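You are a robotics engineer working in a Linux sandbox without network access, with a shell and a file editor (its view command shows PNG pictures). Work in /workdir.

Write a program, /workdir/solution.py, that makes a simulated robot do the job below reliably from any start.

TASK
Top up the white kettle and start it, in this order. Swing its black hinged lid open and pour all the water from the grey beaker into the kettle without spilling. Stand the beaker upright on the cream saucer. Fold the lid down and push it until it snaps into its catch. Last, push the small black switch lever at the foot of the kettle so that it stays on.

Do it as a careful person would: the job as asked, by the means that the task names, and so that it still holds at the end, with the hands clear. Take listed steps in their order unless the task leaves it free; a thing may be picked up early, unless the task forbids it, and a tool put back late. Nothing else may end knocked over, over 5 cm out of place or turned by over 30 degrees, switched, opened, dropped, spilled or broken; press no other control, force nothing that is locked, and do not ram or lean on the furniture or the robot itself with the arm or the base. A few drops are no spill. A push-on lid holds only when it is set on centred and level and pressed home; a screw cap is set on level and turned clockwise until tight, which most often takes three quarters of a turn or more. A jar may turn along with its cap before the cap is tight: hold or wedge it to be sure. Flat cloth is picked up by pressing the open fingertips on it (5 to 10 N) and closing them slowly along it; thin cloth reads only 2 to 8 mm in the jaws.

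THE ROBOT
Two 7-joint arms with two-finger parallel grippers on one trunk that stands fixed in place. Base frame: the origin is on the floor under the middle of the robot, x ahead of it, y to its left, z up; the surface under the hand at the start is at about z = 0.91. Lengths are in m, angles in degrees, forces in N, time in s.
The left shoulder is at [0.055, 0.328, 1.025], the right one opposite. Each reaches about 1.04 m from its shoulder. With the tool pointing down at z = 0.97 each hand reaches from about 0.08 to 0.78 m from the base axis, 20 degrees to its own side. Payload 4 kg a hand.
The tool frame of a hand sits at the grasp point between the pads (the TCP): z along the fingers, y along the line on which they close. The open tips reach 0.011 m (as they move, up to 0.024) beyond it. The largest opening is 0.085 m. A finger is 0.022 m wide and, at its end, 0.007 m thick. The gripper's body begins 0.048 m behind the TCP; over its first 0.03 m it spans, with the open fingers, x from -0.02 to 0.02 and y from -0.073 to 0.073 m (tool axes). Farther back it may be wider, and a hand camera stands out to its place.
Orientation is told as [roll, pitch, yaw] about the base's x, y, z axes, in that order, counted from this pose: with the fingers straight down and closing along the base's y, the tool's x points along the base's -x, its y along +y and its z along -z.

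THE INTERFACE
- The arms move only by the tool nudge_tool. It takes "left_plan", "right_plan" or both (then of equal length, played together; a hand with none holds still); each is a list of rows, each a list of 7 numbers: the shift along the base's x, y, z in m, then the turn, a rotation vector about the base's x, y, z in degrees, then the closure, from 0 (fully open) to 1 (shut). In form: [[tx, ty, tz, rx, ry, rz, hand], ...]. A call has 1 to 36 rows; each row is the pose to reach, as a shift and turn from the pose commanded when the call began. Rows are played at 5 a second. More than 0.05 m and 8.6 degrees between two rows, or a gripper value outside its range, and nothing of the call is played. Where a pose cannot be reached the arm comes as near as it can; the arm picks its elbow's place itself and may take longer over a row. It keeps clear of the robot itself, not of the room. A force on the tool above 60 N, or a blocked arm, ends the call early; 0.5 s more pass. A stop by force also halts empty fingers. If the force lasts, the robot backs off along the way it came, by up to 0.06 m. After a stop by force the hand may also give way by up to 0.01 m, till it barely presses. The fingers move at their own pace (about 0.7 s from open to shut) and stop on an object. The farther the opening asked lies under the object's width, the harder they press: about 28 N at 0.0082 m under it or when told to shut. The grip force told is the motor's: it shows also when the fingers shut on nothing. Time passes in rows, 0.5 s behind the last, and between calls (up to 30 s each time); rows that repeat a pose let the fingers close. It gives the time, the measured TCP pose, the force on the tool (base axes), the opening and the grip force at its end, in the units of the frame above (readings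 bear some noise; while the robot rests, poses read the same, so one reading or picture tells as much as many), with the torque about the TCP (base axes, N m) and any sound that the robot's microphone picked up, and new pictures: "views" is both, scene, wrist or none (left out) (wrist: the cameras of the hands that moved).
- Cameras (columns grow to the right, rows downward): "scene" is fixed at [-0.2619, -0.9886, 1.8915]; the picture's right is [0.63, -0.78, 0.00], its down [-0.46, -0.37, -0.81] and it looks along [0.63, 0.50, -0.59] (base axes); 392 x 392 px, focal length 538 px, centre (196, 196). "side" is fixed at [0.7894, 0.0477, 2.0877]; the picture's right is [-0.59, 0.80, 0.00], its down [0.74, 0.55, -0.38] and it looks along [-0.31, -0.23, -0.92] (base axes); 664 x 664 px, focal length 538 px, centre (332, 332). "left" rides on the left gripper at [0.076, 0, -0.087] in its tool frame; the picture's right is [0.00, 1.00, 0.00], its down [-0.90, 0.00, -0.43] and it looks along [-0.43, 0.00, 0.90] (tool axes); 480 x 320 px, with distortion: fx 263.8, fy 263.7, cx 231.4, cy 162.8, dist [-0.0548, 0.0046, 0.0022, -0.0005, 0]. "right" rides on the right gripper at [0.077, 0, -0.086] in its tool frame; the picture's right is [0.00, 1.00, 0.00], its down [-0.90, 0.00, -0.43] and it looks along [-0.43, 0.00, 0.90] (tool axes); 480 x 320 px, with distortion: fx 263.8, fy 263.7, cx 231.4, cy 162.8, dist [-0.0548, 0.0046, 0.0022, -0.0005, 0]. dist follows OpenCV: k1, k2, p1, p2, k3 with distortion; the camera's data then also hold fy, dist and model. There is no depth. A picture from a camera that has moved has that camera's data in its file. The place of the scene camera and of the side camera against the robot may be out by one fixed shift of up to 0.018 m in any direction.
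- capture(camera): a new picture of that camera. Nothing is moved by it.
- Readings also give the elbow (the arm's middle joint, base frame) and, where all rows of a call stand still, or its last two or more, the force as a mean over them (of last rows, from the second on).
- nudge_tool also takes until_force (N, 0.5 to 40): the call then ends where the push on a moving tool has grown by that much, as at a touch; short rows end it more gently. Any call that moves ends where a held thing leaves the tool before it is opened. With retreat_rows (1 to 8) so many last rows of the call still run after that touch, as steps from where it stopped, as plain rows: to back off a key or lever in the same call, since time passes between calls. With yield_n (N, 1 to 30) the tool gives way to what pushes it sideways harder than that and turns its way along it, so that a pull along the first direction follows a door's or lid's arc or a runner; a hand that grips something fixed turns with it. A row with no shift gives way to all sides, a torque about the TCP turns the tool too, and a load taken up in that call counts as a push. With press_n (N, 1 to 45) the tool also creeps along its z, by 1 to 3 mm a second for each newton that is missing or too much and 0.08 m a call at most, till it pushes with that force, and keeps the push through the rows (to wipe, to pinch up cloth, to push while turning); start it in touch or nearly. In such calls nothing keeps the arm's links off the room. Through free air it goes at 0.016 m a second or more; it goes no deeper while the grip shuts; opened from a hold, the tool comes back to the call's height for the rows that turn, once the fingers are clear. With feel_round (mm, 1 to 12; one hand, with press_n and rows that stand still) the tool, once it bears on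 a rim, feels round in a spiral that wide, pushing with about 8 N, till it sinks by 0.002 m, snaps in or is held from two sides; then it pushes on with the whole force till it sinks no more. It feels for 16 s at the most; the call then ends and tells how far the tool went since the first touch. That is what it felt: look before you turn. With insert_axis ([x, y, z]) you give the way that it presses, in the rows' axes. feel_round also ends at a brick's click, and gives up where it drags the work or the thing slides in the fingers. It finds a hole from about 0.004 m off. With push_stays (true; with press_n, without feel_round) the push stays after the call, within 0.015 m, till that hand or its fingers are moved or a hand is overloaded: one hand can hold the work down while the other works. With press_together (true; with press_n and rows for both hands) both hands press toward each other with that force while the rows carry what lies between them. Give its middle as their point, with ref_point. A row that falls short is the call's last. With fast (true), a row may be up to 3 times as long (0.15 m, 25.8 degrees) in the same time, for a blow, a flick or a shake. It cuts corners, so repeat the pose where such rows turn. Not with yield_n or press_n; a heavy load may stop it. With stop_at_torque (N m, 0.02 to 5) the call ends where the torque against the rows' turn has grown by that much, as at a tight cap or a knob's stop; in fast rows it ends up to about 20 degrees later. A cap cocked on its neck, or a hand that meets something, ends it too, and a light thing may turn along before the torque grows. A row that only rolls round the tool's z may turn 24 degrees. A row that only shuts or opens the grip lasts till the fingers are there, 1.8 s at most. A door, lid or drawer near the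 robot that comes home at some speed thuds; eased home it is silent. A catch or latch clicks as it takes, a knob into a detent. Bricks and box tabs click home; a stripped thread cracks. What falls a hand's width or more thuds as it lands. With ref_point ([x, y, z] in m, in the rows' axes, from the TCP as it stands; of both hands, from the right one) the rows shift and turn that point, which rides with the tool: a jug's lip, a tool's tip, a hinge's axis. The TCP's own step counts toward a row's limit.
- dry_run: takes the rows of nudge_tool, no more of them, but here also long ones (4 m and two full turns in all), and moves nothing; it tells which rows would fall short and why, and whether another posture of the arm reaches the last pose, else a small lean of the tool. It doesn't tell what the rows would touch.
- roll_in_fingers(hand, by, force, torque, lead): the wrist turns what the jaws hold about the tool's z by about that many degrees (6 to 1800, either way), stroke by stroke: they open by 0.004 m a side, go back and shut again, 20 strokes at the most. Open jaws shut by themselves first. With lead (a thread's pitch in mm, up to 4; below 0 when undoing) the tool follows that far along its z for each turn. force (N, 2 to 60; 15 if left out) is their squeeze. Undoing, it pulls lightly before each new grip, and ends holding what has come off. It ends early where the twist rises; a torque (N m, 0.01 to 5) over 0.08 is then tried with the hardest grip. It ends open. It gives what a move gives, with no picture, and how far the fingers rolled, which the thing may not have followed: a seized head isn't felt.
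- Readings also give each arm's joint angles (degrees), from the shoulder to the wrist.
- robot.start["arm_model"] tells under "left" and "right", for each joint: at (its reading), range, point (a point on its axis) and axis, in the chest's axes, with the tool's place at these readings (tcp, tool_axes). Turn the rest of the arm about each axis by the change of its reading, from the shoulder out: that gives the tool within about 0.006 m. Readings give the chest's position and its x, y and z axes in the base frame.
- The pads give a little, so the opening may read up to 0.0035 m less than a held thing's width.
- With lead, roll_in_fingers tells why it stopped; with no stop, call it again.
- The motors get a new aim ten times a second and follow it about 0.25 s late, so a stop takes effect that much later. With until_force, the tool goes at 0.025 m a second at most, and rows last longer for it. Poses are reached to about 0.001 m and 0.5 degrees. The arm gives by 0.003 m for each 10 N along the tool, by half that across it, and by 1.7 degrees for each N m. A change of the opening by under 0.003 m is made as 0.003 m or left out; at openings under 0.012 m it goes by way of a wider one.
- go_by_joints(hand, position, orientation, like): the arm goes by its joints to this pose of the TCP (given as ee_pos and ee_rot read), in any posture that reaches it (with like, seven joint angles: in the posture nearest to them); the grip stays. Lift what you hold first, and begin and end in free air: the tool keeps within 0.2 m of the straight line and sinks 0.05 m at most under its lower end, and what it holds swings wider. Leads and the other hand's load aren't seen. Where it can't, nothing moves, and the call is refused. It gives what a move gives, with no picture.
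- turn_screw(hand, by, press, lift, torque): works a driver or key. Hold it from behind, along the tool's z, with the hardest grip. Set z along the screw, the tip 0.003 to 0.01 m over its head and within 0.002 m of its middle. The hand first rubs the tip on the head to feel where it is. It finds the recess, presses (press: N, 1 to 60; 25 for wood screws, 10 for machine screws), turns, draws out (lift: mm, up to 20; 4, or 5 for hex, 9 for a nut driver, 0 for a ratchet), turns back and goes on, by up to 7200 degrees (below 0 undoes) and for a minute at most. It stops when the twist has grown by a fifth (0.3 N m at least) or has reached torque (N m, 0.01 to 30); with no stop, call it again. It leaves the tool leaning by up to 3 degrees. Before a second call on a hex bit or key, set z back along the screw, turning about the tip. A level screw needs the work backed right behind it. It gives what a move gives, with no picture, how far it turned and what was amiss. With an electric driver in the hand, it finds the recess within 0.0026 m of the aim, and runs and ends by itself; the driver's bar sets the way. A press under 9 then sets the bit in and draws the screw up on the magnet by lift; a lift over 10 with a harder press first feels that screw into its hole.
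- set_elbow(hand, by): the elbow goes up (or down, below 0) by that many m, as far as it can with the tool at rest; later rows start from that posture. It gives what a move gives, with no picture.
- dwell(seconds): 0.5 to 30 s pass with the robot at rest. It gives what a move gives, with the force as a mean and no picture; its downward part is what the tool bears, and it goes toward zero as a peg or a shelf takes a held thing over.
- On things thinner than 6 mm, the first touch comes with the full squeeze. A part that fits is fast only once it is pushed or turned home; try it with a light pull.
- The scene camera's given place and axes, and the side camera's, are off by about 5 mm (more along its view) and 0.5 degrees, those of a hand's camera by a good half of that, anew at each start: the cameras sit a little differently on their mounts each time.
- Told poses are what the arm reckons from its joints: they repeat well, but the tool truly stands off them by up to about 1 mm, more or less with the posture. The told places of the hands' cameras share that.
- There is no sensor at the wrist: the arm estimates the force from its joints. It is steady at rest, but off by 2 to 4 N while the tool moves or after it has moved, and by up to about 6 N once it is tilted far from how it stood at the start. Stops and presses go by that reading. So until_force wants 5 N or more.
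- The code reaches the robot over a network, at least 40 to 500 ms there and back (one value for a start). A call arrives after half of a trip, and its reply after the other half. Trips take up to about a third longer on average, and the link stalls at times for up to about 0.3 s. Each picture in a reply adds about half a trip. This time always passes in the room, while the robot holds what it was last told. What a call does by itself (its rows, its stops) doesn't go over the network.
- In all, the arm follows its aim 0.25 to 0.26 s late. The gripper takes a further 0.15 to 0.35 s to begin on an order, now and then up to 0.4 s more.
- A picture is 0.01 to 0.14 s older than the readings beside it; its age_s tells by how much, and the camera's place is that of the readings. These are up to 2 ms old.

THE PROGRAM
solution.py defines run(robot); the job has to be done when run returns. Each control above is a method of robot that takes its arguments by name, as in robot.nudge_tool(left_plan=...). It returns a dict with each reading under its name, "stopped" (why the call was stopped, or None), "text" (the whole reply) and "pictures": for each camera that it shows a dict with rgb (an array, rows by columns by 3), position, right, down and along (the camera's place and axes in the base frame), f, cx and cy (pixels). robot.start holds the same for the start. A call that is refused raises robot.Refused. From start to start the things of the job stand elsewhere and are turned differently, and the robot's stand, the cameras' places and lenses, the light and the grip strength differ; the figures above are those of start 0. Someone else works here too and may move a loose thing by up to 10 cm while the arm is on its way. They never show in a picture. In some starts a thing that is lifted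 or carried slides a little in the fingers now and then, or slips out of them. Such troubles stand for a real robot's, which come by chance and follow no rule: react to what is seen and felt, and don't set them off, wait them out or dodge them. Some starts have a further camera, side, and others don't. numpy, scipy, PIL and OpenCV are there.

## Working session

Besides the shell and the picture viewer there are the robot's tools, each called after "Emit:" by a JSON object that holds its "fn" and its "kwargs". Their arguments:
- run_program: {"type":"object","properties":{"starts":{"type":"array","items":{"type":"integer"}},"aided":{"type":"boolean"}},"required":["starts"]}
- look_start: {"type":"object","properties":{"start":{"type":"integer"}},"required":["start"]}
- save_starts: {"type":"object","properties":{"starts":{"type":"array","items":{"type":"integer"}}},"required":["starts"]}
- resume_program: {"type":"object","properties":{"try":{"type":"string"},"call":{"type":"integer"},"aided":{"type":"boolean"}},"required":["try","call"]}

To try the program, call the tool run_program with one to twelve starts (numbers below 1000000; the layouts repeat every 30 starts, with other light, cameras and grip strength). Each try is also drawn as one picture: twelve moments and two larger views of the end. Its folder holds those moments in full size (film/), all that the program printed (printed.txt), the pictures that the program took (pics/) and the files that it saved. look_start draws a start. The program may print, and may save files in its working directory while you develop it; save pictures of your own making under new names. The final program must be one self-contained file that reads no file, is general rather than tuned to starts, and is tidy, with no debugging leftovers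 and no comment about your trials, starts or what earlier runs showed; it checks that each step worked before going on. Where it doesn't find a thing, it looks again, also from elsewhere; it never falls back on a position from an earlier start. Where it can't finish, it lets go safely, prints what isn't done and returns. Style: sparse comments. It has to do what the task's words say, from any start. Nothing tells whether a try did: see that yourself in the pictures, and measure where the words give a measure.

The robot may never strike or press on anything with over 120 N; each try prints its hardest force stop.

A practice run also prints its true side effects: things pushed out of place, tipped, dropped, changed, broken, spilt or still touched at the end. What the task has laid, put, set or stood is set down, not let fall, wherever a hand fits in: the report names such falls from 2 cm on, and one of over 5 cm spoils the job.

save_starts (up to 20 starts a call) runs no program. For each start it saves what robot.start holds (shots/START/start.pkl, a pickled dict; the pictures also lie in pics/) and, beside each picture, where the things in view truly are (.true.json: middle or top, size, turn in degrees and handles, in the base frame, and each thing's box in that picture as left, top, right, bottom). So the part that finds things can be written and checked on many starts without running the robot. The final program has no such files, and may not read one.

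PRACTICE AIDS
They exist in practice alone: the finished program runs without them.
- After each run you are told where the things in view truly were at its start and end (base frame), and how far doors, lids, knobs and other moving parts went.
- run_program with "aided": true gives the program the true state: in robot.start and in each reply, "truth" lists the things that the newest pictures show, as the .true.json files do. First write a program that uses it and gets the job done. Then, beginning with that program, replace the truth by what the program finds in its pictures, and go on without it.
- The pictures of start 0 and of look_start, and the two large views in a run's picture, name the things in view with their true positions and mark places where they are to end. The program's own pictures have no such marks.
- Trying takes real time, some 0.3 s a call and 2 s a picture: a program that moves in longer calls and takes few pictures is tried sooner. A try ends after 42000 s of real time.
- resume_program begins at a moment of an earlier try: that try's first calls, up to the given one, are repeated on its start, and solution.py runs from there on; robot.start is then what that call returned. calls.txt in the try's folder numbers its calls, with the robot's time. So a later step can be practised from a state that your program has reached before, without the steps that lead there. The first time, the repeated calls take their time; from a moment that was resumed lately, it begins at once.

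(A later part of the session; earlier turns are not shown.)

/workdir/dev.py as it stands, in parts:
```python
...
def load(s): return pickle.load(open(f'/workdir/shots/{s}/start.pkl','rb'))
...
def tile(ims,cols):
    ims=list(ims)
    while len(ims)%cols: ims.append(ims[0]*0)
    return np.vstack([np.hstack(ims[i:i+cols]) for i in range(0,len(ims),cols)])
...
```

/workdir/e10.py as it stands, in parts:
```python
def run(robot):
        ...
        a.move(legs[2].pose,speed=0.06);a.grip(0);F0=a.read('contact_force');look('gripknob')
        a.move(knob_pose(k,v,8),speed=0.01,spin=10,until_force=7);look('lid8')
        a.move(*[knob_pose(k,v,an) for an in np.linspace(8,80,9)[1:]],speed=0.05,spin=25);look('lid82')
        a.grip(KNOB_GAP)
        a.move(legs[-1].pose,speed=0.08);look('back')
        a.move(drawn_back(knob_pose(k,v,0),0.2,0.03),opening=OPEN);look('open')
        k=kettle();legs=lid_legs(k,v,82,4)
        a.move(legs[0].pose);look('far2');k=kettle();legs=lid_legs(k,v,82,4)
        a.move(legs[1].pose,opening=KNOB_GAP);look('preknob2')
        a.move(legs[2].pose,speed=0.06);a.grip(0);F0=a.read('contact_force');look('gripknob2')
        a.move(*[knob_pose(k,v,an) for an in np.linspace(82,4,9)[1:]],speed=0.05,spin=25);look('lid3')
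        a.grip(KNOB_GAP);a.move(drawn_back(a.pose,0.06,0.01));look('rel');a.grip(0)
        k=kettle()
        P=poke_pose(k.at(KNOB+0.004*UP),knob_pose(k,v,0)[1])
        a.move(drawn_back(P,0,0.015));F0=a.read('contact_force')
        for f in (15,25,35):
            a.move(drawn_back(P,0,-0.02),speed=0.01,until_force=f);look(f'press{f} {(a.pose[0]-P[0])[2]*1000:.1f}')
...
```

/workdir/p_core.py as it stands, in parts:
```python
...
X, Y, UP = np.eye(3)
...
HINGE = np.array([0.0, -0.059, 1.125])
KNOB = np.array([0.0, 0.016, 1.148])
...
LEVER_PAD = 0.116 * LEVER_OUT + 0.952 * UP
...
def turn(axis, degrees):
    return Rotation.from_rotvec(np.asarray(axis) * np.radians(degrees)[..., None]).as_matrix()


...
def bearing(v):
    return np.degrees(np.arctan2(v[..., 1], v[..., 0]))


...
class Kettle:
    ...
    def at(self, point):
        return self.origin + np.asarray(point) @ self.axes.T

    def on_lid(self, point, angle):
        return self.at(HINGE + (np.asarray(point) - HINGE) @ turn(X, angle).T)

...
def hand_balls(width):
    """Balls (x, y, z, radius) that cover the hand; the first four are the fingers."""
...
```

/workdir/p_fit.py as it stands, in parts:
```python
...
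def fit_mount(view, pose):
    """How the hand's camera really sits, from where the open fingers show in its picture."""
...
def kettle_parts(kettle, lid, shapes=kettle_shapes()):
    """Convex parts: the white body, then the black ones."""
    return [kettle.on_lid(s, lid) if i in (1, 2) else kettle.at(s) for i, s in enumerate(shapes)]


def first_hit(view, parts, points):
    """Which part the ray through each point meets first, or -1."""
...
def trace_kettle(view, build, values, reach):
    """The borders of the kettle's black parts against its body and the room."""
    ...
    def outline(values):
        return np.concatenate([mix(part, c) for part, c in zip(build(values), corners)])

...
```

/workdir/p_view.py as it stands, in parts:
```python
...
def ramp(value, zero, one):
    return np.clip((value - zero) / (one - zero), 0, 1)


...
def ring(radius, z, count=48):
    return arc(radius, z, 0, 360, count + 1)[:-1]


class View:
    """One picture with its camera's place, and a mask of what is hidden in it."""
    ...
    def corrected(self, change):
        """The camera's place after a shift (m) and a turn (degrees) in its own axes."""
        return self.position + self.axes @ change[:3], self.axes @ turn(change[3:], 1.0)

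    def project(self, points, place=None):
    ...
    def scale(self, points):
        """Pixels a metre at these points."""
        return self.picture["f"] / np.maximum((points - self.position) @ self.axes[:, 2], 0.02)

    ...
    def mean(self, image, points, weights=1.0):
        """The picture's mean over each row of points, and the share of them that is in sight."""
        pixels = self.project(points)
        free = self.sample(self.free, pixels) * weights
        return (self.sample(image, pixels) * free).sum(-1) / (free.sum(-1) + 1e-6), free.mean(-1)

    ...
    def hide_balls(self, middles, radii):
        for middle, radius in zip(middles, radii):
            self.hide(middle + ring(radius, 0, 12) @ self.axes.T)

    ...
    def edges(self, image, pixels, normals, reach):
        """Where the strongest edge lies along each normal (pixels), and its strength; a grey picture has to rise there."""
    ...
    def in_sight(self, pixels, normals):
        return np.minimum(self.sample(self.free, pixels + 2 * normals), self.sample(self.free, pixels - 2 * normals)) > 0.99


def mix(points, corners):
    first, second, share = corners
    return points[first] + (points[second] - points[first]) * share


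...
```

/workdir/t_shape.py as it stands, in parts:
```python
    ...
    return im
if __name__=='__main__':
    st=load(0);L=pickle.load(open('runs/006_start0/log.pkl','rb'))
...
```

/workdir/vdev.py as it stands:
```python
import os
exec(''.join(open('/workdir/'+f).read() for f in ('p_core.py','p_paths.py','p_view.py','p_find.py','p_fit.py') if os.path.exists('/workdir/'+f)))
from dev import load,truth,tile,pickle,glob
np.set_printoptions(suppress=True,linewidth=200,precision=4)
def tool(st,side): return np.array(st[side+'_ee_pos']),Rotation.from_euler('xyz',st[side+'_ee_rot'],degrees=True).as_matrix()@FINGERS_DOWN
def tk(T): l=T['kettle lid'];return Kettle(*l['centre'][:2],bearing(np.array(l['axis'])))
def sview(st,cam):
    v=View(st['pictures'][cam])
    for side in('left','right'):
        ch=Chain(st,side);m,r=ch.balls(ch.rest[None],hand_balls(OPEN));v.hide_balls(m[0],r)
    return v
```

Emit:
{"fn": "run_program", "kwargs": {"starts": [3,24,15,20], "aided": true}}

```text
start 3: the program ran to its end; ended at 95 s after 50 calls; force stops 0; side effects: none; picture: runs/013_start3/film.png
truly, at the start (base frame, m): kettle lid middle [0.76, -0.527, 1.125], turned to -0.0 degrees (shut 0.0, open 82.0); ceramic beaker middle [0.4, -0.373, 0.958], turned 15.0 degrees; kettle middle [0.74, -0.547, 1.024], turned -135.0 degrees; saucer middle [0.554, -0.238, 0.92], turned 40.0 degrees; kettle switch middle [0.655, -0.496, 0.948], turned to 0.0 degrees (shut 0.0, open 14.0); handkerchief middle [0.314, 0.431, 0.88], its own corners [[0.32, 0.295, 0.88], [0.447, 0.433, 0.88], [0.31, 0.561, 0.881], [0.183, 0.424, 0.881]], 100% lying open; linen napkin middle [0.513, 0.23, 0.88], its own corners [[0.513, 0.032, 0.88], [0.711, 0.23, 0.88], [0.513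, 0.428, 0.88], [0.315, 0.23, 0.88]], 100% lying open; ironing board middle [0.527, 0.216, 0.439], turned 135.0 degrees; top drawer middle [0.554, -0.459, 0.78], slid to 0.0 (shut 0.0, open 0.475); iron plug middle [0.805, 0.239, 1.08], turned -45.0 degrees
truly, at the end (base frame, m): kettle lid middle [0.761, -0.525, 1.125], turned to -0.0 degrees (shut 0.0, open 82.0); ceramic beaker middle [0.4, -0.373, 0.958], turned 15.0 degrees; kettle middle [0.741, -0.545, 1.024], turned -133.0 degrees; saucer middle [0.554, -0.238, 0.92], turned 40.0 degrees; kettle switch middle [0.654, -0.496, 0.948], turned to 0.0 degrees (shut 0.0, open 14.0); tea box middle [0.756, -0.552, 1.473], turned -135.0 degrees; tea box middle [0.655, -0.652, 1.473], turned -138.0 degrees; handkerchief middle [0.314, 0.431, 0.88], its own corners [[0.32, 0.295, 0.88], [0.447, 0.433, 0.88], [0.31, 0.561, 0.881], [0.183, 0.424, 0.881]], 100% lying open; tea box middle [0.855, -0.452, 1.473], turned -134.0 degrees; lid middle [0.651, -0.721, 1.12], turned -135.0 degrees; linen napkin middle [0.513, 0.23, 0.88], its own corners [[0.513, 0.032, 0.88], [0.711, 0.23, 0.88], [0.513, 0.428, 0.88], [0.315, 0.23, 0.88]], 100% lying open; ceramic beaker middle [0.934, -0.498, 1.486], turned -136.0 degrees; kettle plug middle [0.932, -0.607, 1.1], turned -135.0 degrees; ironing board middle [0.527, 0.216, 0.439], turned 135.0 degrees; tea box middle [0.955, -0.352, 1.473], turned -133.0 degrees; water bottle middle [0.651, -0.721, 1.016], turned -135.0 degrees
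truly, parts that move: kettle lid turns from 0 (shut) to 82 (open) degrees: -0 at the start, -0 to 82 on the way, -0 at the end; kettle switch turns from 0 (shut) to 14 (open) degrees: 0 at the start, 0 to 0 on the way, 0 at the end; top drawer slides from 0 (shut) to 475 (open) mm: 0 at the start, 0 to 0 on the way, 0 at the end; tap spout turns from 0 (shut) to 60 (open) degrees: 0 at the start, 0 to 0 on the way, 0 at the end
   lid cost 0.58 worst 0.43 straight wrist {'pry': 54.0, 'yaw': 27.0, 'pitch': 43.0} [-53  20 -65  66  38  61 -26]
[('pried', 7.9), ('ajar', 2.9), ('open', 82.0), ('press15 1.4', -0.0), ('closed', -0.0)]

start 24: the program ran to its end; ended at 104 s after 50 calls; force stops 0; side effects: none; picture: runs/013_start24/film.png
truly, at the start (base frame, m): kettle lid middle [0.796, -0.492, 1.125], turned to -0.0 degrees (shut 0.0, open 82.0); ceramic beaker middle [0.536, -0.3, 0.958], turned 136.0 degrees; kettle middle [0.775, -0.512, 1.024], turned -135.0 degrees; saucer middle [0.679, -0.352, 0.92], turned 44.0 degrees; kettle switch middle [0.69, -0.46, 0.948], turned to 0.0 degrees (shut 0.0, open 14.0); handkerchief middle [0.349, 0.467, 0.88], its own corners [[0.355, 0.331, 0.88], [0.483, 0.468, 0.88], [0.345, 0.596, 0.881], [0.218, 0.459, 0.881]], 100% lying open; linen napkin middle [0.548, 0.265, 0.88], its own corners [[0.548, 0.067, 0.88], [0.746, 0.265, 0.88], [0.548, 0.463, 0.88], [0.35, 0.265, 0.88]], 100% lying open; ironing board middle [0.562, 0.251, 0.439], turned 135.0 degrees; top drawer middle [0.589, -0.423, 0.78], slid to 0.0 (shut 0.0, open 0.475)
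truly, at the end (base frame, m): kettle lid middle [0.795, -0.491, 1.125], turned to -0.0 degrees (shut 0.0, open 82.0); ceramic beaker middle [0.536, -0.3, 0.958], turned 136.0 degrees; kettle middle [0.775, -0.511, 1.024], turned -135.0 degrees; saucer middle [0.679, -0.352, 0.92], turned 44.0 degrees; kettle switch middle [0.69, -0.46, 0.948], turned to 0.0 degrees (shut 0.0, open 14.0); tea box middle [0.791, -0.516, 1.473], turned -135.0 degrees; tea box middle [0.691, -0.617, 1.473], turned -138.0 degrees; handkerchief middle [0.349, 0.467, 0.88], its own corners [[0.355, 0.331, 0.88], [0.483, 0.468, 0.88], [0.345, 0.596, 0.881], [0.218, 0.459, 0.881]], 100% lying open; tea box middle [0.89, -0.417, 1.473], turned -134.0 degrees; lid middle [0.686, -0.686, 1.12], turned -135.0 degrees; linen napkin middle [0.548, 0.265, 0.88], its own corners [[0.548, 0.067, 0.88], [0.746, 0.265, 0.88], [0.548, 0.463, 0.88], [0.35, 0.265, 0.88]], 100% lying open; kettle plug middle [0.967, -0.571, 1.1], turned -135.0 degrees; tea box middle [0.59, -0.717, 1.473], turned -136.0 degrees; ironing board middle [0.562, 0.251, 0.439], turned 135.0 degrees; kettle base middle [0.798, -0.489, 0.921], turned -135.0 degrees; water bottle middle [0.686, -0.686, 1.016], turned -135.0 degrees
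truly, parts that move: kettle lid turns from 0 (shut) to 82 (open) degrees: -0 at the start, -0 to 81.9 on the way, -0 at the end; kettle switch turns from 0 (shut) to 14 (open) degrees: 0 at the start, 0 to 0 on the way, 0 at the end; top drawer slides from 0 (shut) to 475 (open) mm: 0 at the start, 0 to 0 on the way, 0 at the end; tap spout turns from 0 (shut) to 60 (open) degrees: 0 at the start, 0 to 0 on the way, 0 at the end
   lid cost 0.25 worst 0.59 joint range {'pry': 67.0, 'yaw': 21.0, 'pitch': 38.0} [ 42  52 126  74 -80  81  25]
[('pried', 8.2), ('ajar', 2.9), ('open', 81.9), ('press15 2.9', -0.0), ('closed', -0.0)]

start 15: the program ran to its end; ended at 92 s after 50 calls; force stops 0; side effects: none; picture: runs/013_start15/film.png
truly, at the start (base frame, m): kettle lid middle [0.866, -0.492, 1.125], turned to -0.0 degrees (shut 0.0, open 82.0); ceramic beaker middle [0.67, -0.636, 0.958], turned -130.0 degrees; kettle middle [0.846, -0.512, 1.024], turned -135.0 degrees; saucer middle [0.581, -0.278, 0.92], turned -180.0 degrees; kettle switch middle [0.761, -0.46, 0.948], turned to 0.0 degrees (shut 0.0, open 14.0); handkerchief middle [0.42, 0.467, 0.88], its own corners [[0.426, 0.331, 0.88], [0.553, 0.468, 0.88], [0.416, 0.596, 0.881], [0.289, 0.459, 0.881]], 100% lying open; linen napkin middle [0.619, 0.265, 0.88], its own corners [[0.619, 0.067, 0.88], [0.817, 0.265, 0.88], [0.619, 0.463, 0.88], [0.421, 0.265, 0.88]], 100% lying open; ironing board middle [0.633, 0.251, 0.439], turned 135.0 degrees
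truly, at the end (base frame, m): kettle lid middle [0.867, -0.49, 1.125], turned to -0.0 degrees (shut 0.0, open 82.0); ceramic beaker middle [0.67, -0.636, 0.958], turned -130.0 degrees; kettle middle [0.847, -0.51, 1.024], turned -134.0 degrees; saucer middle [0.581, -0.278, 0.92], turned -180.0 degrees; kettle switch middle [0.761, -0.461, 0.948], turned to 0.0 degrees (shut 0.0, open 14.0); lid middle [0.757, -0.686, 1.12], turned -135.0 degrees; handkerchief middle [0.42, 0.467, 0.88], its own corners [[0.426, 0.331, 0.88], [0.553, 0.468, 0.88], [0.416, 0.596, 0.881], [0.289, 0.459, 0.881]], 100% lying open; tea box middle [0.862, -0.516, 1.473], turned -135.0 degrees; tea box middle [0.761, -0.617, 1.473], turned -138.0 degrees; water bottle middle [0.757, -0.686, 1.016], turned -135.0 degrees; kettle base middle [0.868, -0.489, 0.921], turned -135.0 degrees; tea box middle [0.961, -0.417, 1.473], turned -134.0 degrees; linen napkin middle [0.619, 0.265, 0.88], its own corners [[0.619, 0.067, 0.88], [0.817, 0.265, 0.88], [0.619, 0.463, 0.88], [0.421, 0.265, 0.88]], 100% lying open; kettle plug middle [1.038, -0.571, 1.1], turned -135.0 degrees; kettle cord middle [1.0, -0.557, 0.961]; ceramic beaker middle [1.04, -0.463, 1.486], turned -136.0 degrees
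truly, parts that move: kettle lid turns from 0 (shut) to 82 (open) degrees: -0 at the start, -0 to 81.7 on the way, -0 at the end; kettle switch turns from 0 (shut) to 14 (open) degrees: 0 at the start, 0 to 0 on the way, 0 at the end; top drawer slides from 0 (shut) to 475 (open) mm: 0 at the start, 0 to 0 on the way, 0 at the end
   lid cost 0.18 worst 0.90 whip {'pry': 66.0, 'yaw': 29.0, 'pitch': 15.0} [ 53  27  81 106  56 -20 -78]
[('pried', 8.5), ('ajar', 2.9), ('open', 81.7), ('press15 2.6', -0.0), ('closed', -0.0)]

start 20: the program ran to its end; ended at 104 s after 50 calls; force stops 0; side effects: none; picture: runs/013_start20/film.png
truly, at the start (base frame, m): kettle lid middle [0.96, 0.265, 1.125], turned to -0.0 degrees (shut 0.0, open 82.0); ceramic beaker middle [0.85, 0.018, 0.958], turned 41.0 degrees; kettle middle [0.96, 0.237, 1.024], turned -90.0 degrees; saucer middle [0.604, 0.282, 0.92], turned -62.0 degrees; kettle switch middle [0.863, 0.213, 0.948], turned to 0.0 degrees (shut 0.0, open 14.0); linen napkin middle [0.25, 0.625, 0.88], its own corners [[0.39, 0.485, 0.88], [0.39, 0.765, 0.88], [0.11, 0.765, 0.88], [0.11, 0.485, 0.88]], 100% lying open; iron heat dial middle [0.635, 0.625, 0.958], turned to 0.0 degrees (shut 0.0, open 270.0); ironing board middle [0.27, 0.625, 0.439], turned 180.0 degrees
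truly, at the end (base frame, m): kettle lid middle [0.961, 0.264, 1.125], turned to -0.0 degrees (shut 0.0, open 82.0); ceramic beaker middle [0.85, 0.018, 0.958], turned 41.0 degrees; kettle middle [0.96, 0.236, 1.024], turned -90.0 degrees; saucer middle [0.604, 0.282, 0.92], turned -62.0 degrees; kettle switch middle [0.864, 0.211, 0.948], turned to 0.0 degrees (shut 0.0, open 14.0); tea box middle [0.974, 0.244, 1.473], turned -90.0 degrees; lid middle [1.02, 0.05, 1.12], turned -90.0 degrees; tea box middle [0.974, 0.102, 1.473], turned -93.0 degrees; tea box middle [0.975, 0.385, 1.473], turned -89.0 degrees; kettle base middle [0.96, 0.268, 0.921], turned -90.0 degrees; kettle plug middle [1.138, 0.33, 1.1], turned -90.0 degrees; water bottle middle [1.02, 0.05, 1.016], turned -90.0 degrees; ceramic beaker middle [1.063, 0.408, 1.486], turned -91.0 degrees; tea box middle [0.974, -0.04, 1.473], turned -91.0 degrees; kettle cord middle [1.101, 0.313, 0.961]; tea box middle [0.974, 0.526, 1.473], turned -88.0 degrees
truly, parts that move: kettle lid turns from 0 (shut) to 82 (open) degrees: -0 at the start, -0 to 82 on the way, -0 at the end; kettle switch turns from 0 (shut) to 14 (open) degrees: 0 at the start, 0 to 0 on the way, 0 at the end; iron heat dial turns from 0 (shut) to 270 (open) degrees: 0 at the start, 0 to 0 on the way, 0 at the end; top drawer slides from 0 (shut) to 475 (open) mm: 0 at the start, 0 to 0 on the way, 0 at the end; tap spout turns from 0 (shut) to 60 (open) degrees: 0 at the start, 0 to 0 on the way, 0 at the end
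   lid cost 0.47 worst 0.82 reach {'pry': 39.0, 'yaw': 15.0, 'pitch': 29.0} [ 44  35  56  61  -9  38 -22]
[('pried', 6.0), ('ajar', 2.9), ('open', 82.0), ('press15 0.7', -0.0), ('closed', -0.0)]
```

```bash
cd /workdir && for s in 3 24 15 20; do echo == $s; grep -E "^(down|pried|eased|gripknob|lid8|lid3|press)" runs/013_start$s/out.txt | cut -c1-210; done
```

```text
== 3
down 0.3 t 19.1 lid -0.0 tilt 0 yaw -135.0 kettle [0. 0. 0.] knob [-0.3  0.4 10.3] F [-0.4 -0.4  1.5] M [ 0.02 -0.29 -0.16] w 0.0401 0.0 stopped in row 10 (right hand): the force on the tool changed by as much 
pried t 24.3 lid 7.9 tilt 0 yaw -134.0 kettle [-0.  1.  0.] knob [-1.4 -0.  10.8] F [ 1.4 -0.3  5.3] M [-0.2   0.2  -0.17] w 0.0235 21.6 
eased t 26.5 lid 3.2 tilt 0 yaw -133.0 kettle [-0.  1.  0.] knob [-1.6  0.5 11. ] F [-1.1 -1.5  4.7] M [-0.21 -0.53 -0.28] w 0.0235 21.8 
gripknob t 42.3 lid 2.7 tilt 0 yaw -133.0 kettle [0. 1. 0.] knob [-3.8 -0.2 14.8] F [0. 0. 0.] M [ 0.03 -0.06 -0.03] w 0.0235 22.2 
lid8 t 44.7 lid 7.4 tilt 0 yaw -133.0 kettle [0. 1. 0.] knob [-3.1 -0.4 15. ] F [ 0.1  0.6 -3.2] M [-0.08 -0.39 -0.3 ] w 0.0235 21.9 
lid82 t 49.4 lid 78.1 tilt 0 yaw -133.0 kettle [-1.  2.  0.] knob [-4.7  0.3 15.7] F [ 0.2  2.3 -8.3] M [-0.12 -0.4  -0.25] w 0.0235 21.6 
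gripknob2 t 71.7 lid 82.0 tilt 0 yaw -133.0 kettle [-1.  2.  0.] knob [-4.3 -0.4 14.2] F [0. 0. 0.] M [ 0.22 -0.72 -0.17] w 0.0235 22.0 
lid3 t 76.5 lid 3.7 tilt 0 yaw -133.0 kettle [-1.  2.  0.] knob [-4.9 -0.1 14.8] F [ 2.  -0.2  2.1] M [ 0.09 -0.17 -0.13] w 0.0235 21.8 
press15 1.4 t 89.2 lid -0.0 tilt 0 yaw -133.0 kettle [-1.  2.  0.] knob [-14.    1.1  26.9] F [1.9 1.2 3.1] M [-0.09 -0.02 -0.23] w 0.0 12.0 heard: click | stopped in row 18 (right hand): the force on the tool 
== 24
down 1.1 t 21.4 lid -0.0 tilt 0 yaw -135.0 kettle [0. 0. 0.] knob [-1.   0.5 11.3] F [0.  0.  1.8] M [ 0.03 -0.3   0.11] w 0.0404 0.1 stopped in row 10 (right hand): the force on the tool changed by as much as 
pried t 27.1 lid 8.2 tilt 0 yaw -135.0 kettle [-0.  1.  0.] knob [-1.   0.3 11.6] F [ 0.8 -2.6  6.3] M [-0.43  0.19 -0.19] w 0.0236 25.2 
eased t 29.6 lid 2.9 tilt 0 yaw -135.0 kettle [-0.  1.  0.] knob [-1.7  0.1 11.6] F [ 2.1 -1.4  5.2] M [-0.19 -0.42 -0.21] w 0.0236 24.7 
gripknob t 47.3 lid 2.9 tilt 0 yaw -135.0 kettle [-0.  1.  0.] knob [-4.7 -0.2 15.3] F [0. 0. 0.] M [ 0.15 -0.11  0.18] w 0.0236 24.9 
lid8 t 49.8 lid 7.2 tilt 0 yaw -135.0 kettle [-0.  1.  0.] knob [-5.3 -0.3 15.2] F [ 1.4 -0.7  1.5] M [-0.08 -0.04  0.2 ] w 0.0236 24.9 
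lid82 t 54.7 lid 78.7 tilt 0 yaw -135.0 kettle [-0.  1.  0.] knob [-5.9  0.5 15.1] F [2.5 0.  0.6] M [ 0.18 -0.25  0.44] w 0.0236 25.2 
gripknob2 t 78.2 lid 81.4 tilt 0 yaw -135.0 kettle [-1.  1.  0.] knob [-4.   0.3 15.9] F [0. 0. 0.] M [-0.16 -0.08  0.32] w 0.0236 24.5 
lid3 t 83.3 lid 5.3 tilt 0 yaw -135.0 kettle [-0.  1.  0.] knob [-4.9 -0.1 17. ] F [ 1.8 -0.7 -4.6] M [0.16 0.1  0.2 ] w 0.0236 25.2 
press15 2.9 t 98.0 lid -0.0 tilt 0 yaw -135.0 kettle [-1.  1.  0.] knob [-15.    1.7  27.8] F [-0.4 -0.5 -1. ] M [ 0.19 -0.06  0.25] w 0.0 19.8 heard: click | stopped in row 16 (right hand): the force on the to
== 15
down 1.1 t 24.1 lid -0.0 tilt 0 yaw -135.0 kettle [0. 0. 0.] knob [-1.1  0.2 10.2] F [ 0.7 -0.7  1.1] M [0.16 0.05 0.43] w 0.0403 0.1 stopped in row 10 (right hand): the force on the tool changed by as much as 
pried t 28.9 lid 8.5 tilt 0 yaw -134.0 kettle [-0.  1.  0.] knob [-0.8 -0.1 10.4] F [ 2.5 -1.6  4.6] M [-0.05  0.52  0.5 ] w 0.0231 44.7 
eased t 30.7 lid 3.8 tilt 0 yaw -134.0 kettle [-0.  1.  0.] knob [-0.9 -0.3 10.3] F [ 2.1 -2.   5. ] M [-0.11 -0.36  0.51] w 0.0231 44.4 
gripknob t 44.4 lid 3.0 tilt 0 yaw -134.0 kettle [0. 1. 0.] knob [-3.4 -1.  14.6] F [0. 0. 0.] M [ 0.47 -0.36  0.  ] w 0.0238 44.8 
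lid8 t 46.4 lid 7.9 tilt 0 yaw -134.0 kettle [0. 1. 0.] knob [-3.7 -0.9 14.6] F [ 0.9  0.5 -3.2] M [ 0.37 -0.52  0.38] w 0.0238 44.5 
lid82 t 50.7 lid 79.1 tilt 0 yaw -133.0 kettle [0. 3. 0.] knob [-3.5 -0.1 15.3] F [ 1.2  2.  -1.5] M [0.1  0.08 0.13] w 0.0238 44.6 
gripknob2 t 70.6 lid 81.6 tilt 0 yaw -134.0 kettle [-1.  2.  0.] knob [-3.6 -0.1 14.4] F [0. 0. 0.] M [ 0.09 -0.01  0.49] w 0.0238 44.7 
lid3 t 75.0 lid 5.0 tilt 0 yaw -134.0 kettle [-1.  2.  0.] knob [-3.8 -0.9 14.6] F [ 0.7 -2.  -4.1] M [ 0.45 -0.03  0.49] w 0.0238 45.0 
press15 2.6 t 87.2 lid -0.0 tilt 0 yaw -134.0 kettle [-1.  2.  0.] knob [-15.9   0.5  24.7] F [1.3 0.1 0.2] M [ 0.46 -0.28  0.45] w 0.0 35.3 heard: click | stopped in row 17 (right hand): the force on the tool 
== 20
down -0.4 t 21.6 lid -0.0 tilt 0 yaw -90.0 kettle [0. 0. 0.] knob [ 0.5  0.7 10.9] F [1.3 0.5 7. ] M [-0.44  0.34  0.15] w 0.0405 0.4 
pried t 27.1 lid 6.0 tilt 1 yaw -91.0 kettle [-1.  0.  1.] knob [-0.1  2.4 13.2] F [-4.2  2.1  9.6] M [-0.57  2.43 -0.31] w 0.0232 36.0 
eased t 29.6 lid 3.1 tilt 0 yaw -91.0 kettle [1. 0. 0.] knob [-1.4  2.1 12.1] F [-10.2   0.5  11.1] M [-0.76  2.06 -0.03] w 0.0232 35.4 
gripknob t 45.8 lid 2.9 tilt 0 yaw -91.0 kettle [1. 1. 0.] knob [-3.9  1.6 14.5] F [0. 0. 0.] M [ 0.02 -0.27  0.25] w 0.0232 35.8 
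lid8 t 48.7 lid 8.1 tilt 0 yaw -91.0 kettle [1. 0. 0.] knob [-3.2  2.  14.8] F [-1.5  2.4  0.7] M [-0.02 -0.34 -0.22] w 0.0232 35.9 
lid82 t 53.6 lid 80.4 tilt 0 yaw -90.0 kettle [ 0. -1.  0.] knob [-2.7  0.4 13.9] F [-0.4  2.   2.3] M [0.15 0.37 0.09] w 0.0232 36.2 
gripknob2 t 77.1 lid 81.5 tilt 0 yaw -90.0 kettle [ 0. -1.  0.] knob [-3.8  0.2 14.4] F [0. 0. 0.] M [-0.06 -0.12 -0.04] w 0.0235 35.8 
lid3 t 82.3 lid 5.0 tilt 0 yaw -90.0 kettle [ 0. -1.  0.] knob [-5.3  1.9 15.3] F [ 0.7  1.5 -1.8] M [ 0.06 -0.17 -0.21] w 0.0232 35.7 
press15 0.7 t 98.1 lid -0.0 tilt 0 yaw -90.0 kettle [ 0. -1.  0.] knob [-13.8   2.3  26. ] F [ 0.3  0.9 14.4] M [ 0.01 -0.49  0.06] w 0.0 25.9 heard: click
```

```bash
cd /workdir && export OMP_NUM_THREADS=1 OPENBLAS_NUM_THREADS=1 && cat > mk_data.py <<'E'
from vdev import *
import sys
D=[]
for d in sorted(glob.glob('runs/009_*')+glob.glob('runs/013_*')):
    L=pickle.load(open(d+'/log.pkl','rb'));ms=[]
    for e in L:
        if e[1] in('left','right') and e[4]>0.0845:
            f=fit_mount(View(e[2]),e[3]);ms.append((f.share,*f.values))
    ms=np.array(ms);g=ms[ms[:,0]>0.85]
    m=np.median(g[:,1:],0);print(d,len(g),'of',len(ms),(m*([1000]*3+[1]*3)).round(2),(g[:,1:].std(0)*([1000]*3+[1]*3)).round(2),ms[:,0].round(2))
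    for e in L:
        if e[1] in('left','right'): D.append(dict(run=d[5:],tag=e[0].split()[0],side=e[1],pic=e[2],pose=e[3],width=e[4],T=e[5],q=e[6],mount=m))
pickle.dump(D,open('data.pkl','wb'))
E
time python mk_data.py
```

```text
runs/009_start1 8 of 9 [ 4.06 -1.45  2.62  0.29 -0.01 -0.28] [0.24 0.2  0.19 0.04 0.05 0.05] [0.94 0.94 0.95 0.94 0.69 0.91 0.93 0.93 0.97]
runs/009_start14 6 of 9 [ 1.27  0.17 -7.21 -0.01  0.09 -0.02] [0.14 0.1  0.18 0.06 0.05 0.03] [0.95 0.97 0.66 0.73 0.74 0.9  0.99 0.95 0.95]
runs/009_start15 6 of 9 [-0.83 -0.08 -0.65  0.01 -0.04  0.13] [0.16 0.13 0.2  0.03 0.04 0.02] [0.97 0.93 0.99 0.98 0.73 0.78 0.78 0.93 1.  ]
runs/009_start17 8 of 9 [-0.69 -0.12  2.37  0.14  0.18  0.09] [0.11 0.19 0.29 0.05 0.04 0.03] [0.98 0.98 0.92 0.92 0.77 0.93 0.98 0.91 0.97]
runs/009_start24 8 of 9 [-0.34 -1.48 -0.88  0.22 -0.11 -0.23] [0.18 0.32 0.2  0.05 0.04 0.04] [0.99 0.99 0.9  0.97 0.75 0.87 1.   0.96 1.  ]
runs/009_start29 8 of 9 [ 2.7   0.95 -5.83 -0.07  0.01  0.08] [0.17 0.22 0.19 0.06 0.04 0.06] [0.94 0.97 0.88 0.92 0.74 0.96 0.97 0.92 0.97]
runs/009_start3 6 of 9 [1.13 0.26 7.71 0.1  0.09 0.07] [0.1  0.08 0.3  0.06 0.03 0.03] [0.86 0.89 0.74 0.67 0.56 0.9  0.89 0.88 0.9 ]
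runs/009_start9 8 of 9 [-0.99 -2.47 -8.98  0.04  0.02  0.05] [0.24 0.28 0.24 0.04 0.04 0.04] [0.98 0.96 0.86 0.99 0.73 0.93 0.99 0.95 0.99]
runs/013_start15 6 of 6 [-0.89  0.02 -0.44  0.02 -0.08  0.13] [0.16 0.17 0.12 0.04 0.02 0.03] [0.97 0.88 0.88 0.91 0.96 0.86]
runs/013_start20 3 of 6 [ 0.05  2.45  3.34 -0.17  0.1   0.07] [0.02 0.18 0.15 0.08 0.01 0.05] [0.97 0.81 0.79 0.84 0.97 0.9 ]
runs/013_start24 6 of 6 [-0.13 -1.77 -0.84  0.14 -0.09 -0.21] [0.16 0.2  0.25 0.03 0.06 0.03] [0.99 0.97 0.94 0.95 0.99 0.97]
runs/013_start3 6 of 6 [1.06 0.26 7.88 0.12 0.09 0.06] [0.16 0.2  0.21 0.05 0.05 0.02] [0.86 0.88 0.88 0.89 0.86 0.9 ]
real	0m2.992s
user	0m2.264s
sys	0m0.612s
```

```bash
cd /workdir && export OMP_NUM_THREADS=1 OPENBLAS_NUM_THREADS=1 && cat > kd.py <<'E'
from vdev import *
D=pickle.load(open('data.pkl','rb'))
def wv(e,hide=True):
    v=View(e['pic']);v.position,v.axes=v.corrected(e['mount'])
    if hide:
        b=hand_balls(e['width']);v.hide_balls(e['pose'][0]+b[:,:3]@e['pose'][1].T,b[:,3])
    return v
def truek(T):
    l=T['kettle lid'];ax=np.array(l['axis']);s=T['kettle switch']
    y1=T['kettle']['yaw']+90;y2=bearing(ax);y=(y1+y2)/2
    q=Kettle(0,0,y);o=np.array(l['pivot'])-q.at(HINGE)
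    return Kettle(*o[:2],y)
def sel(run,tag): return [e for e in D if e['run']==run and e['tag']==tag][0]
def overlay(v,tr,z=3,box=None,gam=.55):
    im=cv2.resize((255*(v.picture['rgb'][:,:,::-1]/255.)**gam*(0.7+0.3*v.free[...,None])).astype(np.uint8),None,fx=z,fy=z,interpolation=cv2.INTER_CUBIC)
    if tr is not None:
        px,n,off,w=tr
        for h,o,ww in zip(px,off,w):
            cv2.circle(im,tuple(((h+.5)*z*4).astype(int)),4,(0,0,255) if ww<.25 else (0,255,0) if abs(o)<.7 else (0,200,255),-1,shift=2)
    if box is not None:
        c=np.clip(np.array(box[:2])*z,np.array(box[2:])*z/2,np.array(im.shape[1::-1])-np.array(box[2:])*z/2)
        im=cv2.getRectSubPix(im,(box[2]*z,box[3]*z),(float(c[0]),float(c[1])))
    return im
E
cat > t1.py <<'E'
from kd import *
ims=[]
for run,tag,pt in (('013_start24','far',[0,-.02,1.05]),('013_start24','open',[0,-.02,1.1]),('013_start24','far2',[0,-.05,1.1]),('013_start24','prepry',[0,0,1.12]),('009_start14','prelever',LEVER_PAD),('009_start14','far3',[0,-.02,1.0])):
    e=sel(run,tag);v=wv(e);k=truek(e['T']);lid=e['T']['kettle lid']['now']
    b=lambda c:kettle_parts(Kettle(*c),lid);c=np.r_[k.origin[:2],k.yaw,0]
    tr=trace_kettle(v,b,c,4)
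    ims.append(overlay(v,(tr[0](c),*tr[1:]),3,(*v.project(k.at(pt)),220,220)))
cv2.imwrite('v/a.png',tile(ims,3))
E
python t1.py
```

```text
(no output)
```

View /workdir/v/a.png

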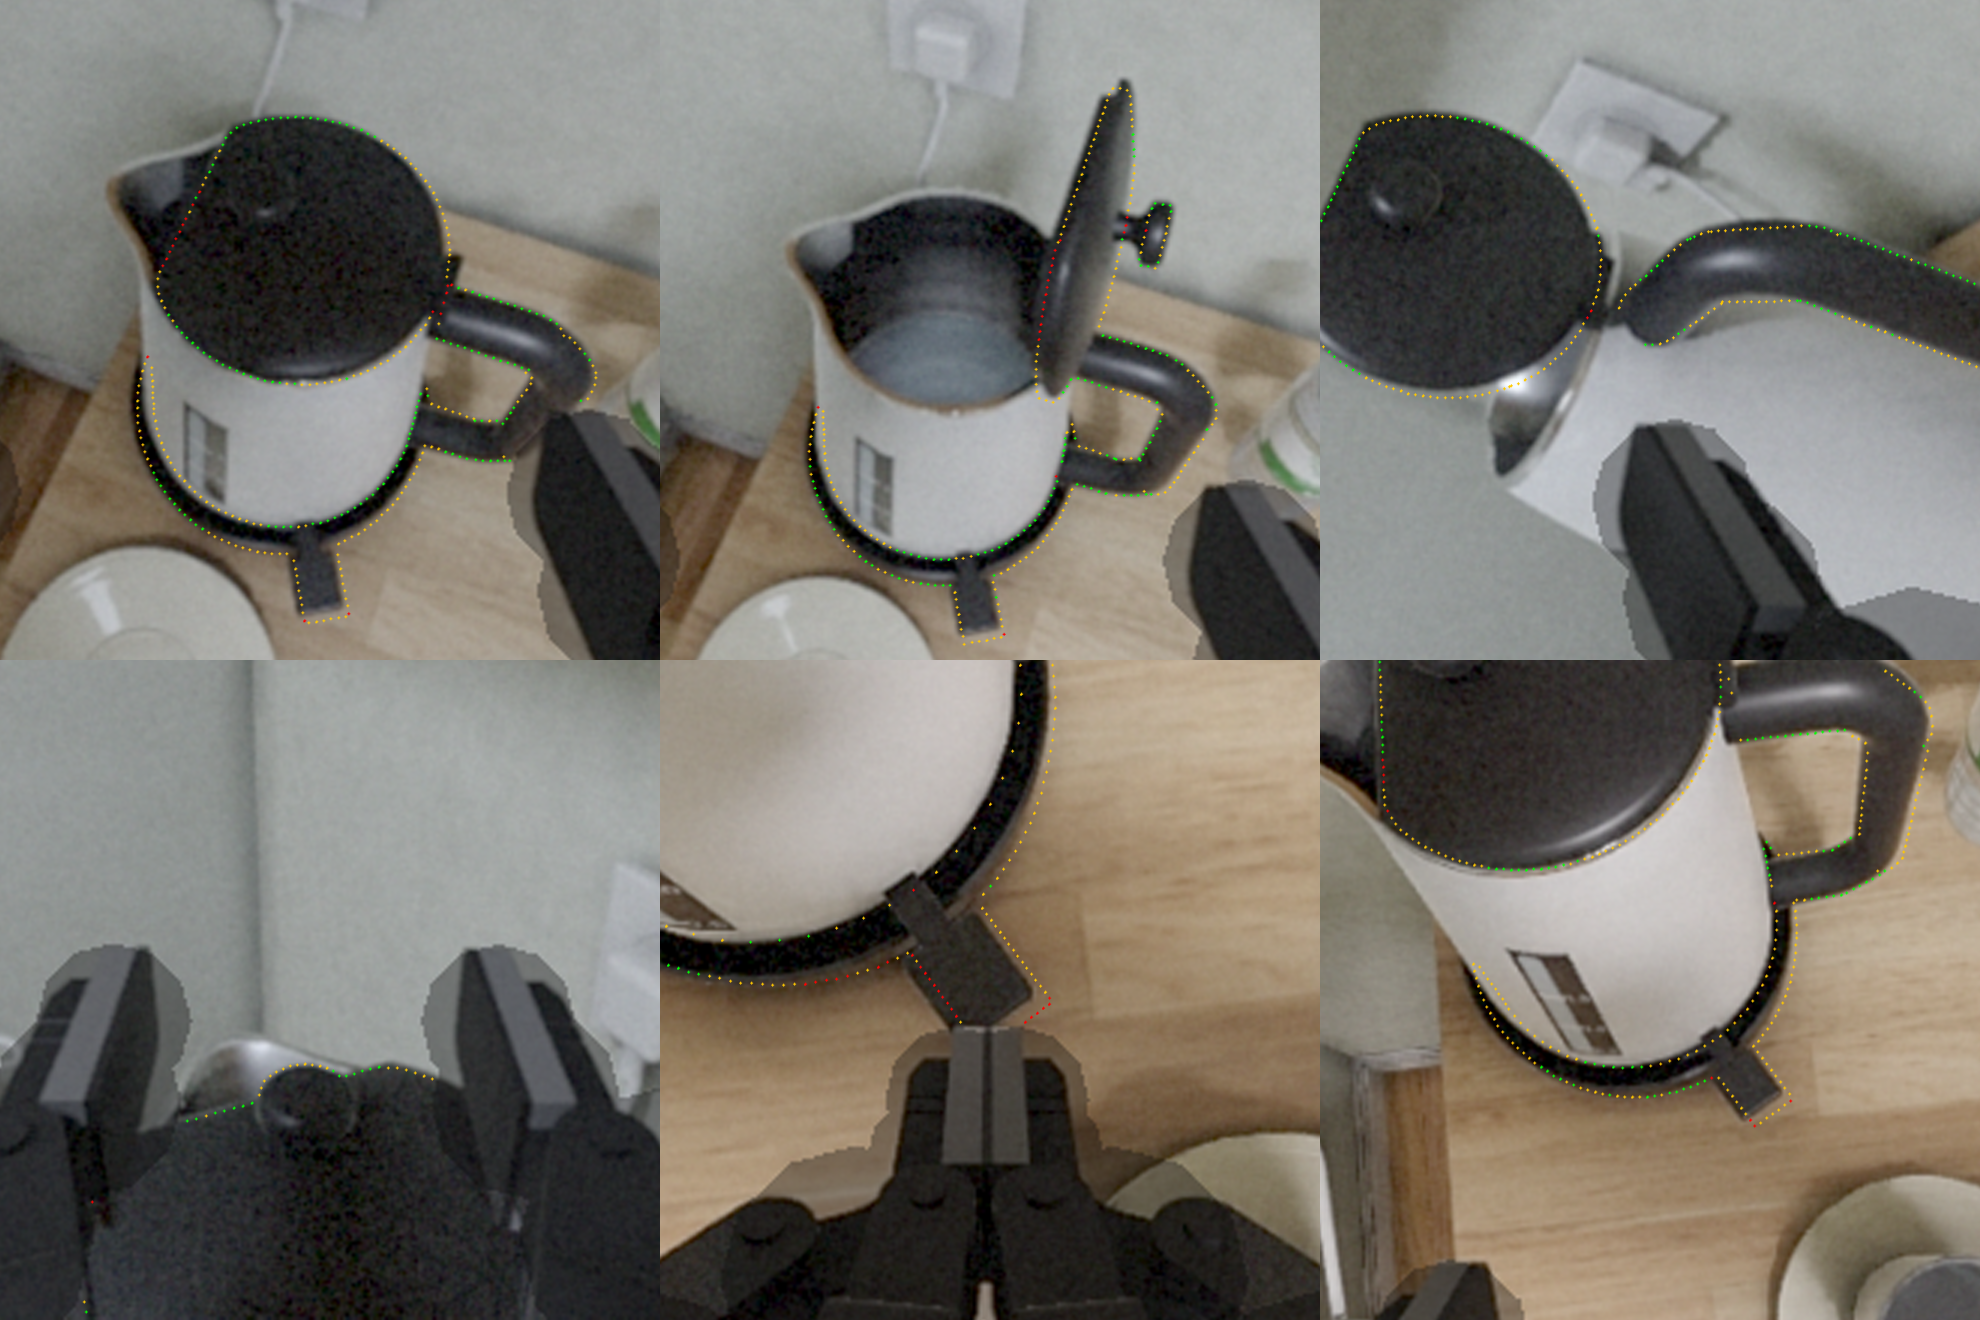

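```bash
cd /workdir && export OMP_NUM_THREADS=1 OPENBLAS_NUM_THREADS=1 && cat > t2.py <<'E'
from kd import *
import vdev
H0=np.array([[-60,1106],[-96,1106],[-112,1100],[-120,1086],[-125,998],[-119,981],[-106,973],[-73,973]])/1000
P=dict(ur=.052,uz=1.120,lr=0.057,lz0=1.123,lz1=1.127,cut=0.044,dr=0.04,dz=1.132,tr=.015,tz=1.135,kr=.011,kh=.003,bu=.003,br=0.088,bz0=0.912,bz1=0.926,fr=0.079,fz=.926,
       r0=0.078,rm=.070,r1=0.060,z0=0.938,hr=0.011,hx=.011,l0=0.093,l1=0.124,lw=0.0105,lz=0.952,lb=0.946,ls=0.0,sw=.005,gw=.012,g0=-.066,gz=1.128,
       **{f'h{i}{j}':H0[i,j] for i in range(len(H0)) for j in (0,1)})
def box(a,b): return np.array([[x,y,z] for x in (a[0],b[0]) for y in (a[1],b[1]) for z in (a[2],b[2])])
def shapes(d):
    lid=np.r_[ring(d['ur'],d['uz']),ring(d['lr'],d['lz0']),ring(d['lr'],d['lz1']),ring(d['dr'],d['dz'],24),ring(d['tr'],d['tz'],12)]
    lid[:,1]=np.minimum(lid[:,1],d['cut'])
    knob=KNOB+np.r_[ring(d['kr'],-d['kh'],16),ring(d['kr'],d['kh'],16)]
    ball=np.array([d['hx'],d['hr'],d['hr']])*np.r_[ring(1,0,12),ring(0.87,0.5,10),ring(0.87,-0.5,10),ring(0.5,0.87,6),ring(0.5,-0.87,6),[UP,-UP]]
    H=np.array([[0,d[f'h{i}0'],d[f'h{i}1']] for i in range(len(H0))])
    handle=[np.r_[a+ball,b+ball] for a,b in zip(H,H[1:])]
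    LV=turn(UP,210).T
    lever=box([d['l0'],d['ls']-d['lw'],d['lb']],[d['l1'],d['ls']+d['lw'],d['lz']])@LV
    stem=box([.075,d['ls']-d['sw'],.945],[.095,d['ls']+d['sw'],.951])@LV
    hinge=box([-d['gw'],d['g0'],1.116],[d['gw'],-.054,d['gz']])
    base=np.r_[ring(d['br'],d['bz0']),ring(d['br'],d['bz1'])]+d['bu']*Y
    foot=np.r_[ring(d['fr'],d['fz']),ring(d['r0'],d['z0'])]
    body=np.r_[ring(d['r0'],d['z0']),ring(d['rm'],1.03),ring(d['r1'],1.12)]
    mouth=np.r_[ring(.055,1.1215,24),ring(.055,1.1205,24),[[0,.078,1.121]]]
    return [body,mouth,lid,knob,base,foot,lever,stem,hinge,*handle]
def parts(k,lid,sh): return [k.on_lid(s,lid) if i in (2,3) else k.at(s) for i,s in enumerate(sh)]
def trace(view,ps,reach):
    corners,normals=zip(*[view.outline(p) for p in ps])
    owner=np.concatenate([np.full(len(n),i) for i,n in enumerate(normals)]);normals=np.concatenate(normals)
    out=lambda ps:np.concatenate([mix(p,c) for p,c in zip(ps,corners)])
    points=out(ps);aside=(normals@view.axes[:,:2].T)/view.scale(points)[:,None]
    inner,outer=first_hit(view,ps,points-aside),first_hit(view,ps,points+2*aside)
    here=view.project(points)
    keep=(inner==owner)&((inner>1)!=(outer>1))&(inner!=1)&(outer!=1)&view.in_sight(here,normals)
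    normals=(normals*np.where(inner>1,1,-1)[:,None])[keep]
    if keep.sum()<20: return None
    off,st=view.edges(np.sqrt(view.light),here[keep],normals,reach)
    return (lambda ps:view.project(out(ps)[keep])),normals,off,ramp(st,.02,.08),owner[keep]
if __name__=='__main__':
    E=[e for e in D if e['tag'] in('far','ajar','preknob','back','open','far2','preknob2','closed','far3','prelever','away','prepry') and e['T']['kettle']['tilt']==0 and e['run'] not in('009_start1','009_start3','009_start15','009_start17','009_start24') or e['tag']=='far' ]
    E=[e for e in E if e['T']['kettle switch']['now']<1];print(len(E))
    V=[wv(e) for e in E];C=[np.r_[truek(e['T']).origin[:2],truek(e['T']).yaw,0,e['T']['kettle lid']['now']] for e in E];C0=[c.copy() for c in C]
    names=list(P);p0=np.array([P[n] for n in names]);p=p0.copy();sp=np.array([.0008,.0008,.5,.0008,.2])
    for it,reach in enumerate((4,3,2.5,2,2)):
        sh=shapes(dict(zip(names,p)));dsh=[shapes(dict(zip(names,p+1e-4*d))) for d in np.eye(len(p))]
        A=np.eye(len(p))/.0015**2;b=-(p-p0)/.0015**2;st=[];sq=[]
        for v,c,c0 in zip(V,C,C0):
            f=lambda c,s:parts(Kettle(*c[:4]),c[4],s)
            t=trace(v,f(c,sh),reach)
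            if t is None: st.append(None);continue
            px,n,off,w,own=t;h=px(f(c,sh))
            Jp=np.stack([((px(f(c,s))-h)*n).sum(1)/1e-4 for s in dsh],1);Jc=np.stack([((px(f(c+.01*s,sh))-h)*n).sum(1)/.01 for s in np.diag(sp)],1)
            w=0.1*w/(1+(off/max(reach/2,1))**2)**2
            N=np.linalg.inv((Jc.T*w)@Jc+np.eye(5));B=(Jp.T*w)@Jc;g=(Jc.T*w)@off-(c-c0)/sp
            A+=(Jp.T*w)@Jp-B@N@B.T;b+=(Jp.T*w)@off-B@N@g;st.append((N,B,g));sq.append(np.mean(np.abs(off)<.7))
        dp=np.linalg.solve(A,b);p+=dp
        for c,s in zip(C,st):
            if s: c+=sp*(s[0]@(s[2]-s[1].T@dp))
        print(it,np.mean(sq))
    print({n:round(x,4) for n,x in zip(names,p.tolist())})
    R=np.array(C)-np.array(C0);print(R.mean(0),R.std(0))
    pickle.dump(dict(zip(names,p)),open('kshape.pkl','wb'))
E
time python t2.py
```

```text
68
0 0.35172066236033406
1 0.534793948723979
2 0.5964355743618964
3 0.6334916332815677
4 0.6291921339566583
{'ur': 0.0522, 'uz': 1.1198, 'lr': 0.0569, 'lz0': 1.121, 'lz1': 1.1281, 'cut': 0.0439, 'dr': 0.0399, 'dz': 1.1317, 'tr': 0.015, 'tz': 1.1346, 'kr': 0.0109, 'kh': 0.0034, 'bu': 0.0021, 'br': 0.0887, 'bz0': 0.9113, 'bz1': 0.9274, 'fr': 0.079, 'fz': 0.926, 'r0': 0.0791, 'rm': 0.0699, 'r1': 0.0595, 'z0': 0.9434, 'hr': 0.0111, 'hx': 0.011, 'l0': 0.0942, 'l1': 0.124, 'lw': 0.0119, 'lz': 0.9511, 'lb': 0.9461, 'ls': -0.0013, 'sw': 0.0047, 'gw': 0.0135, 'g0': -0.0628, 'gz': 1.1279, 'h00': -0.0596, 'h01': 1.1042, 'h10': -0.0969, 'h11': 1.1072, 'h20': -0.1115, 'h21': 1.0995, 'h30': -0.1198, 'h31': 1.0854, 'h40': -0.1249, 'h41': 0.9973, 'h50': -0.1186, 'h51': 0.9811, 'h60': -0.1057, 'h61': 0.9712, 'h70': -0.0731, 'h71': 0.9707}
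[0.0001 0.0003 0.0041 0.0001 0.0048] [0.0003 0.0006 0.1211 0.0003 0.0151]
real	0m17.331s
user	0m16.071s
sys	0m1.237s
```

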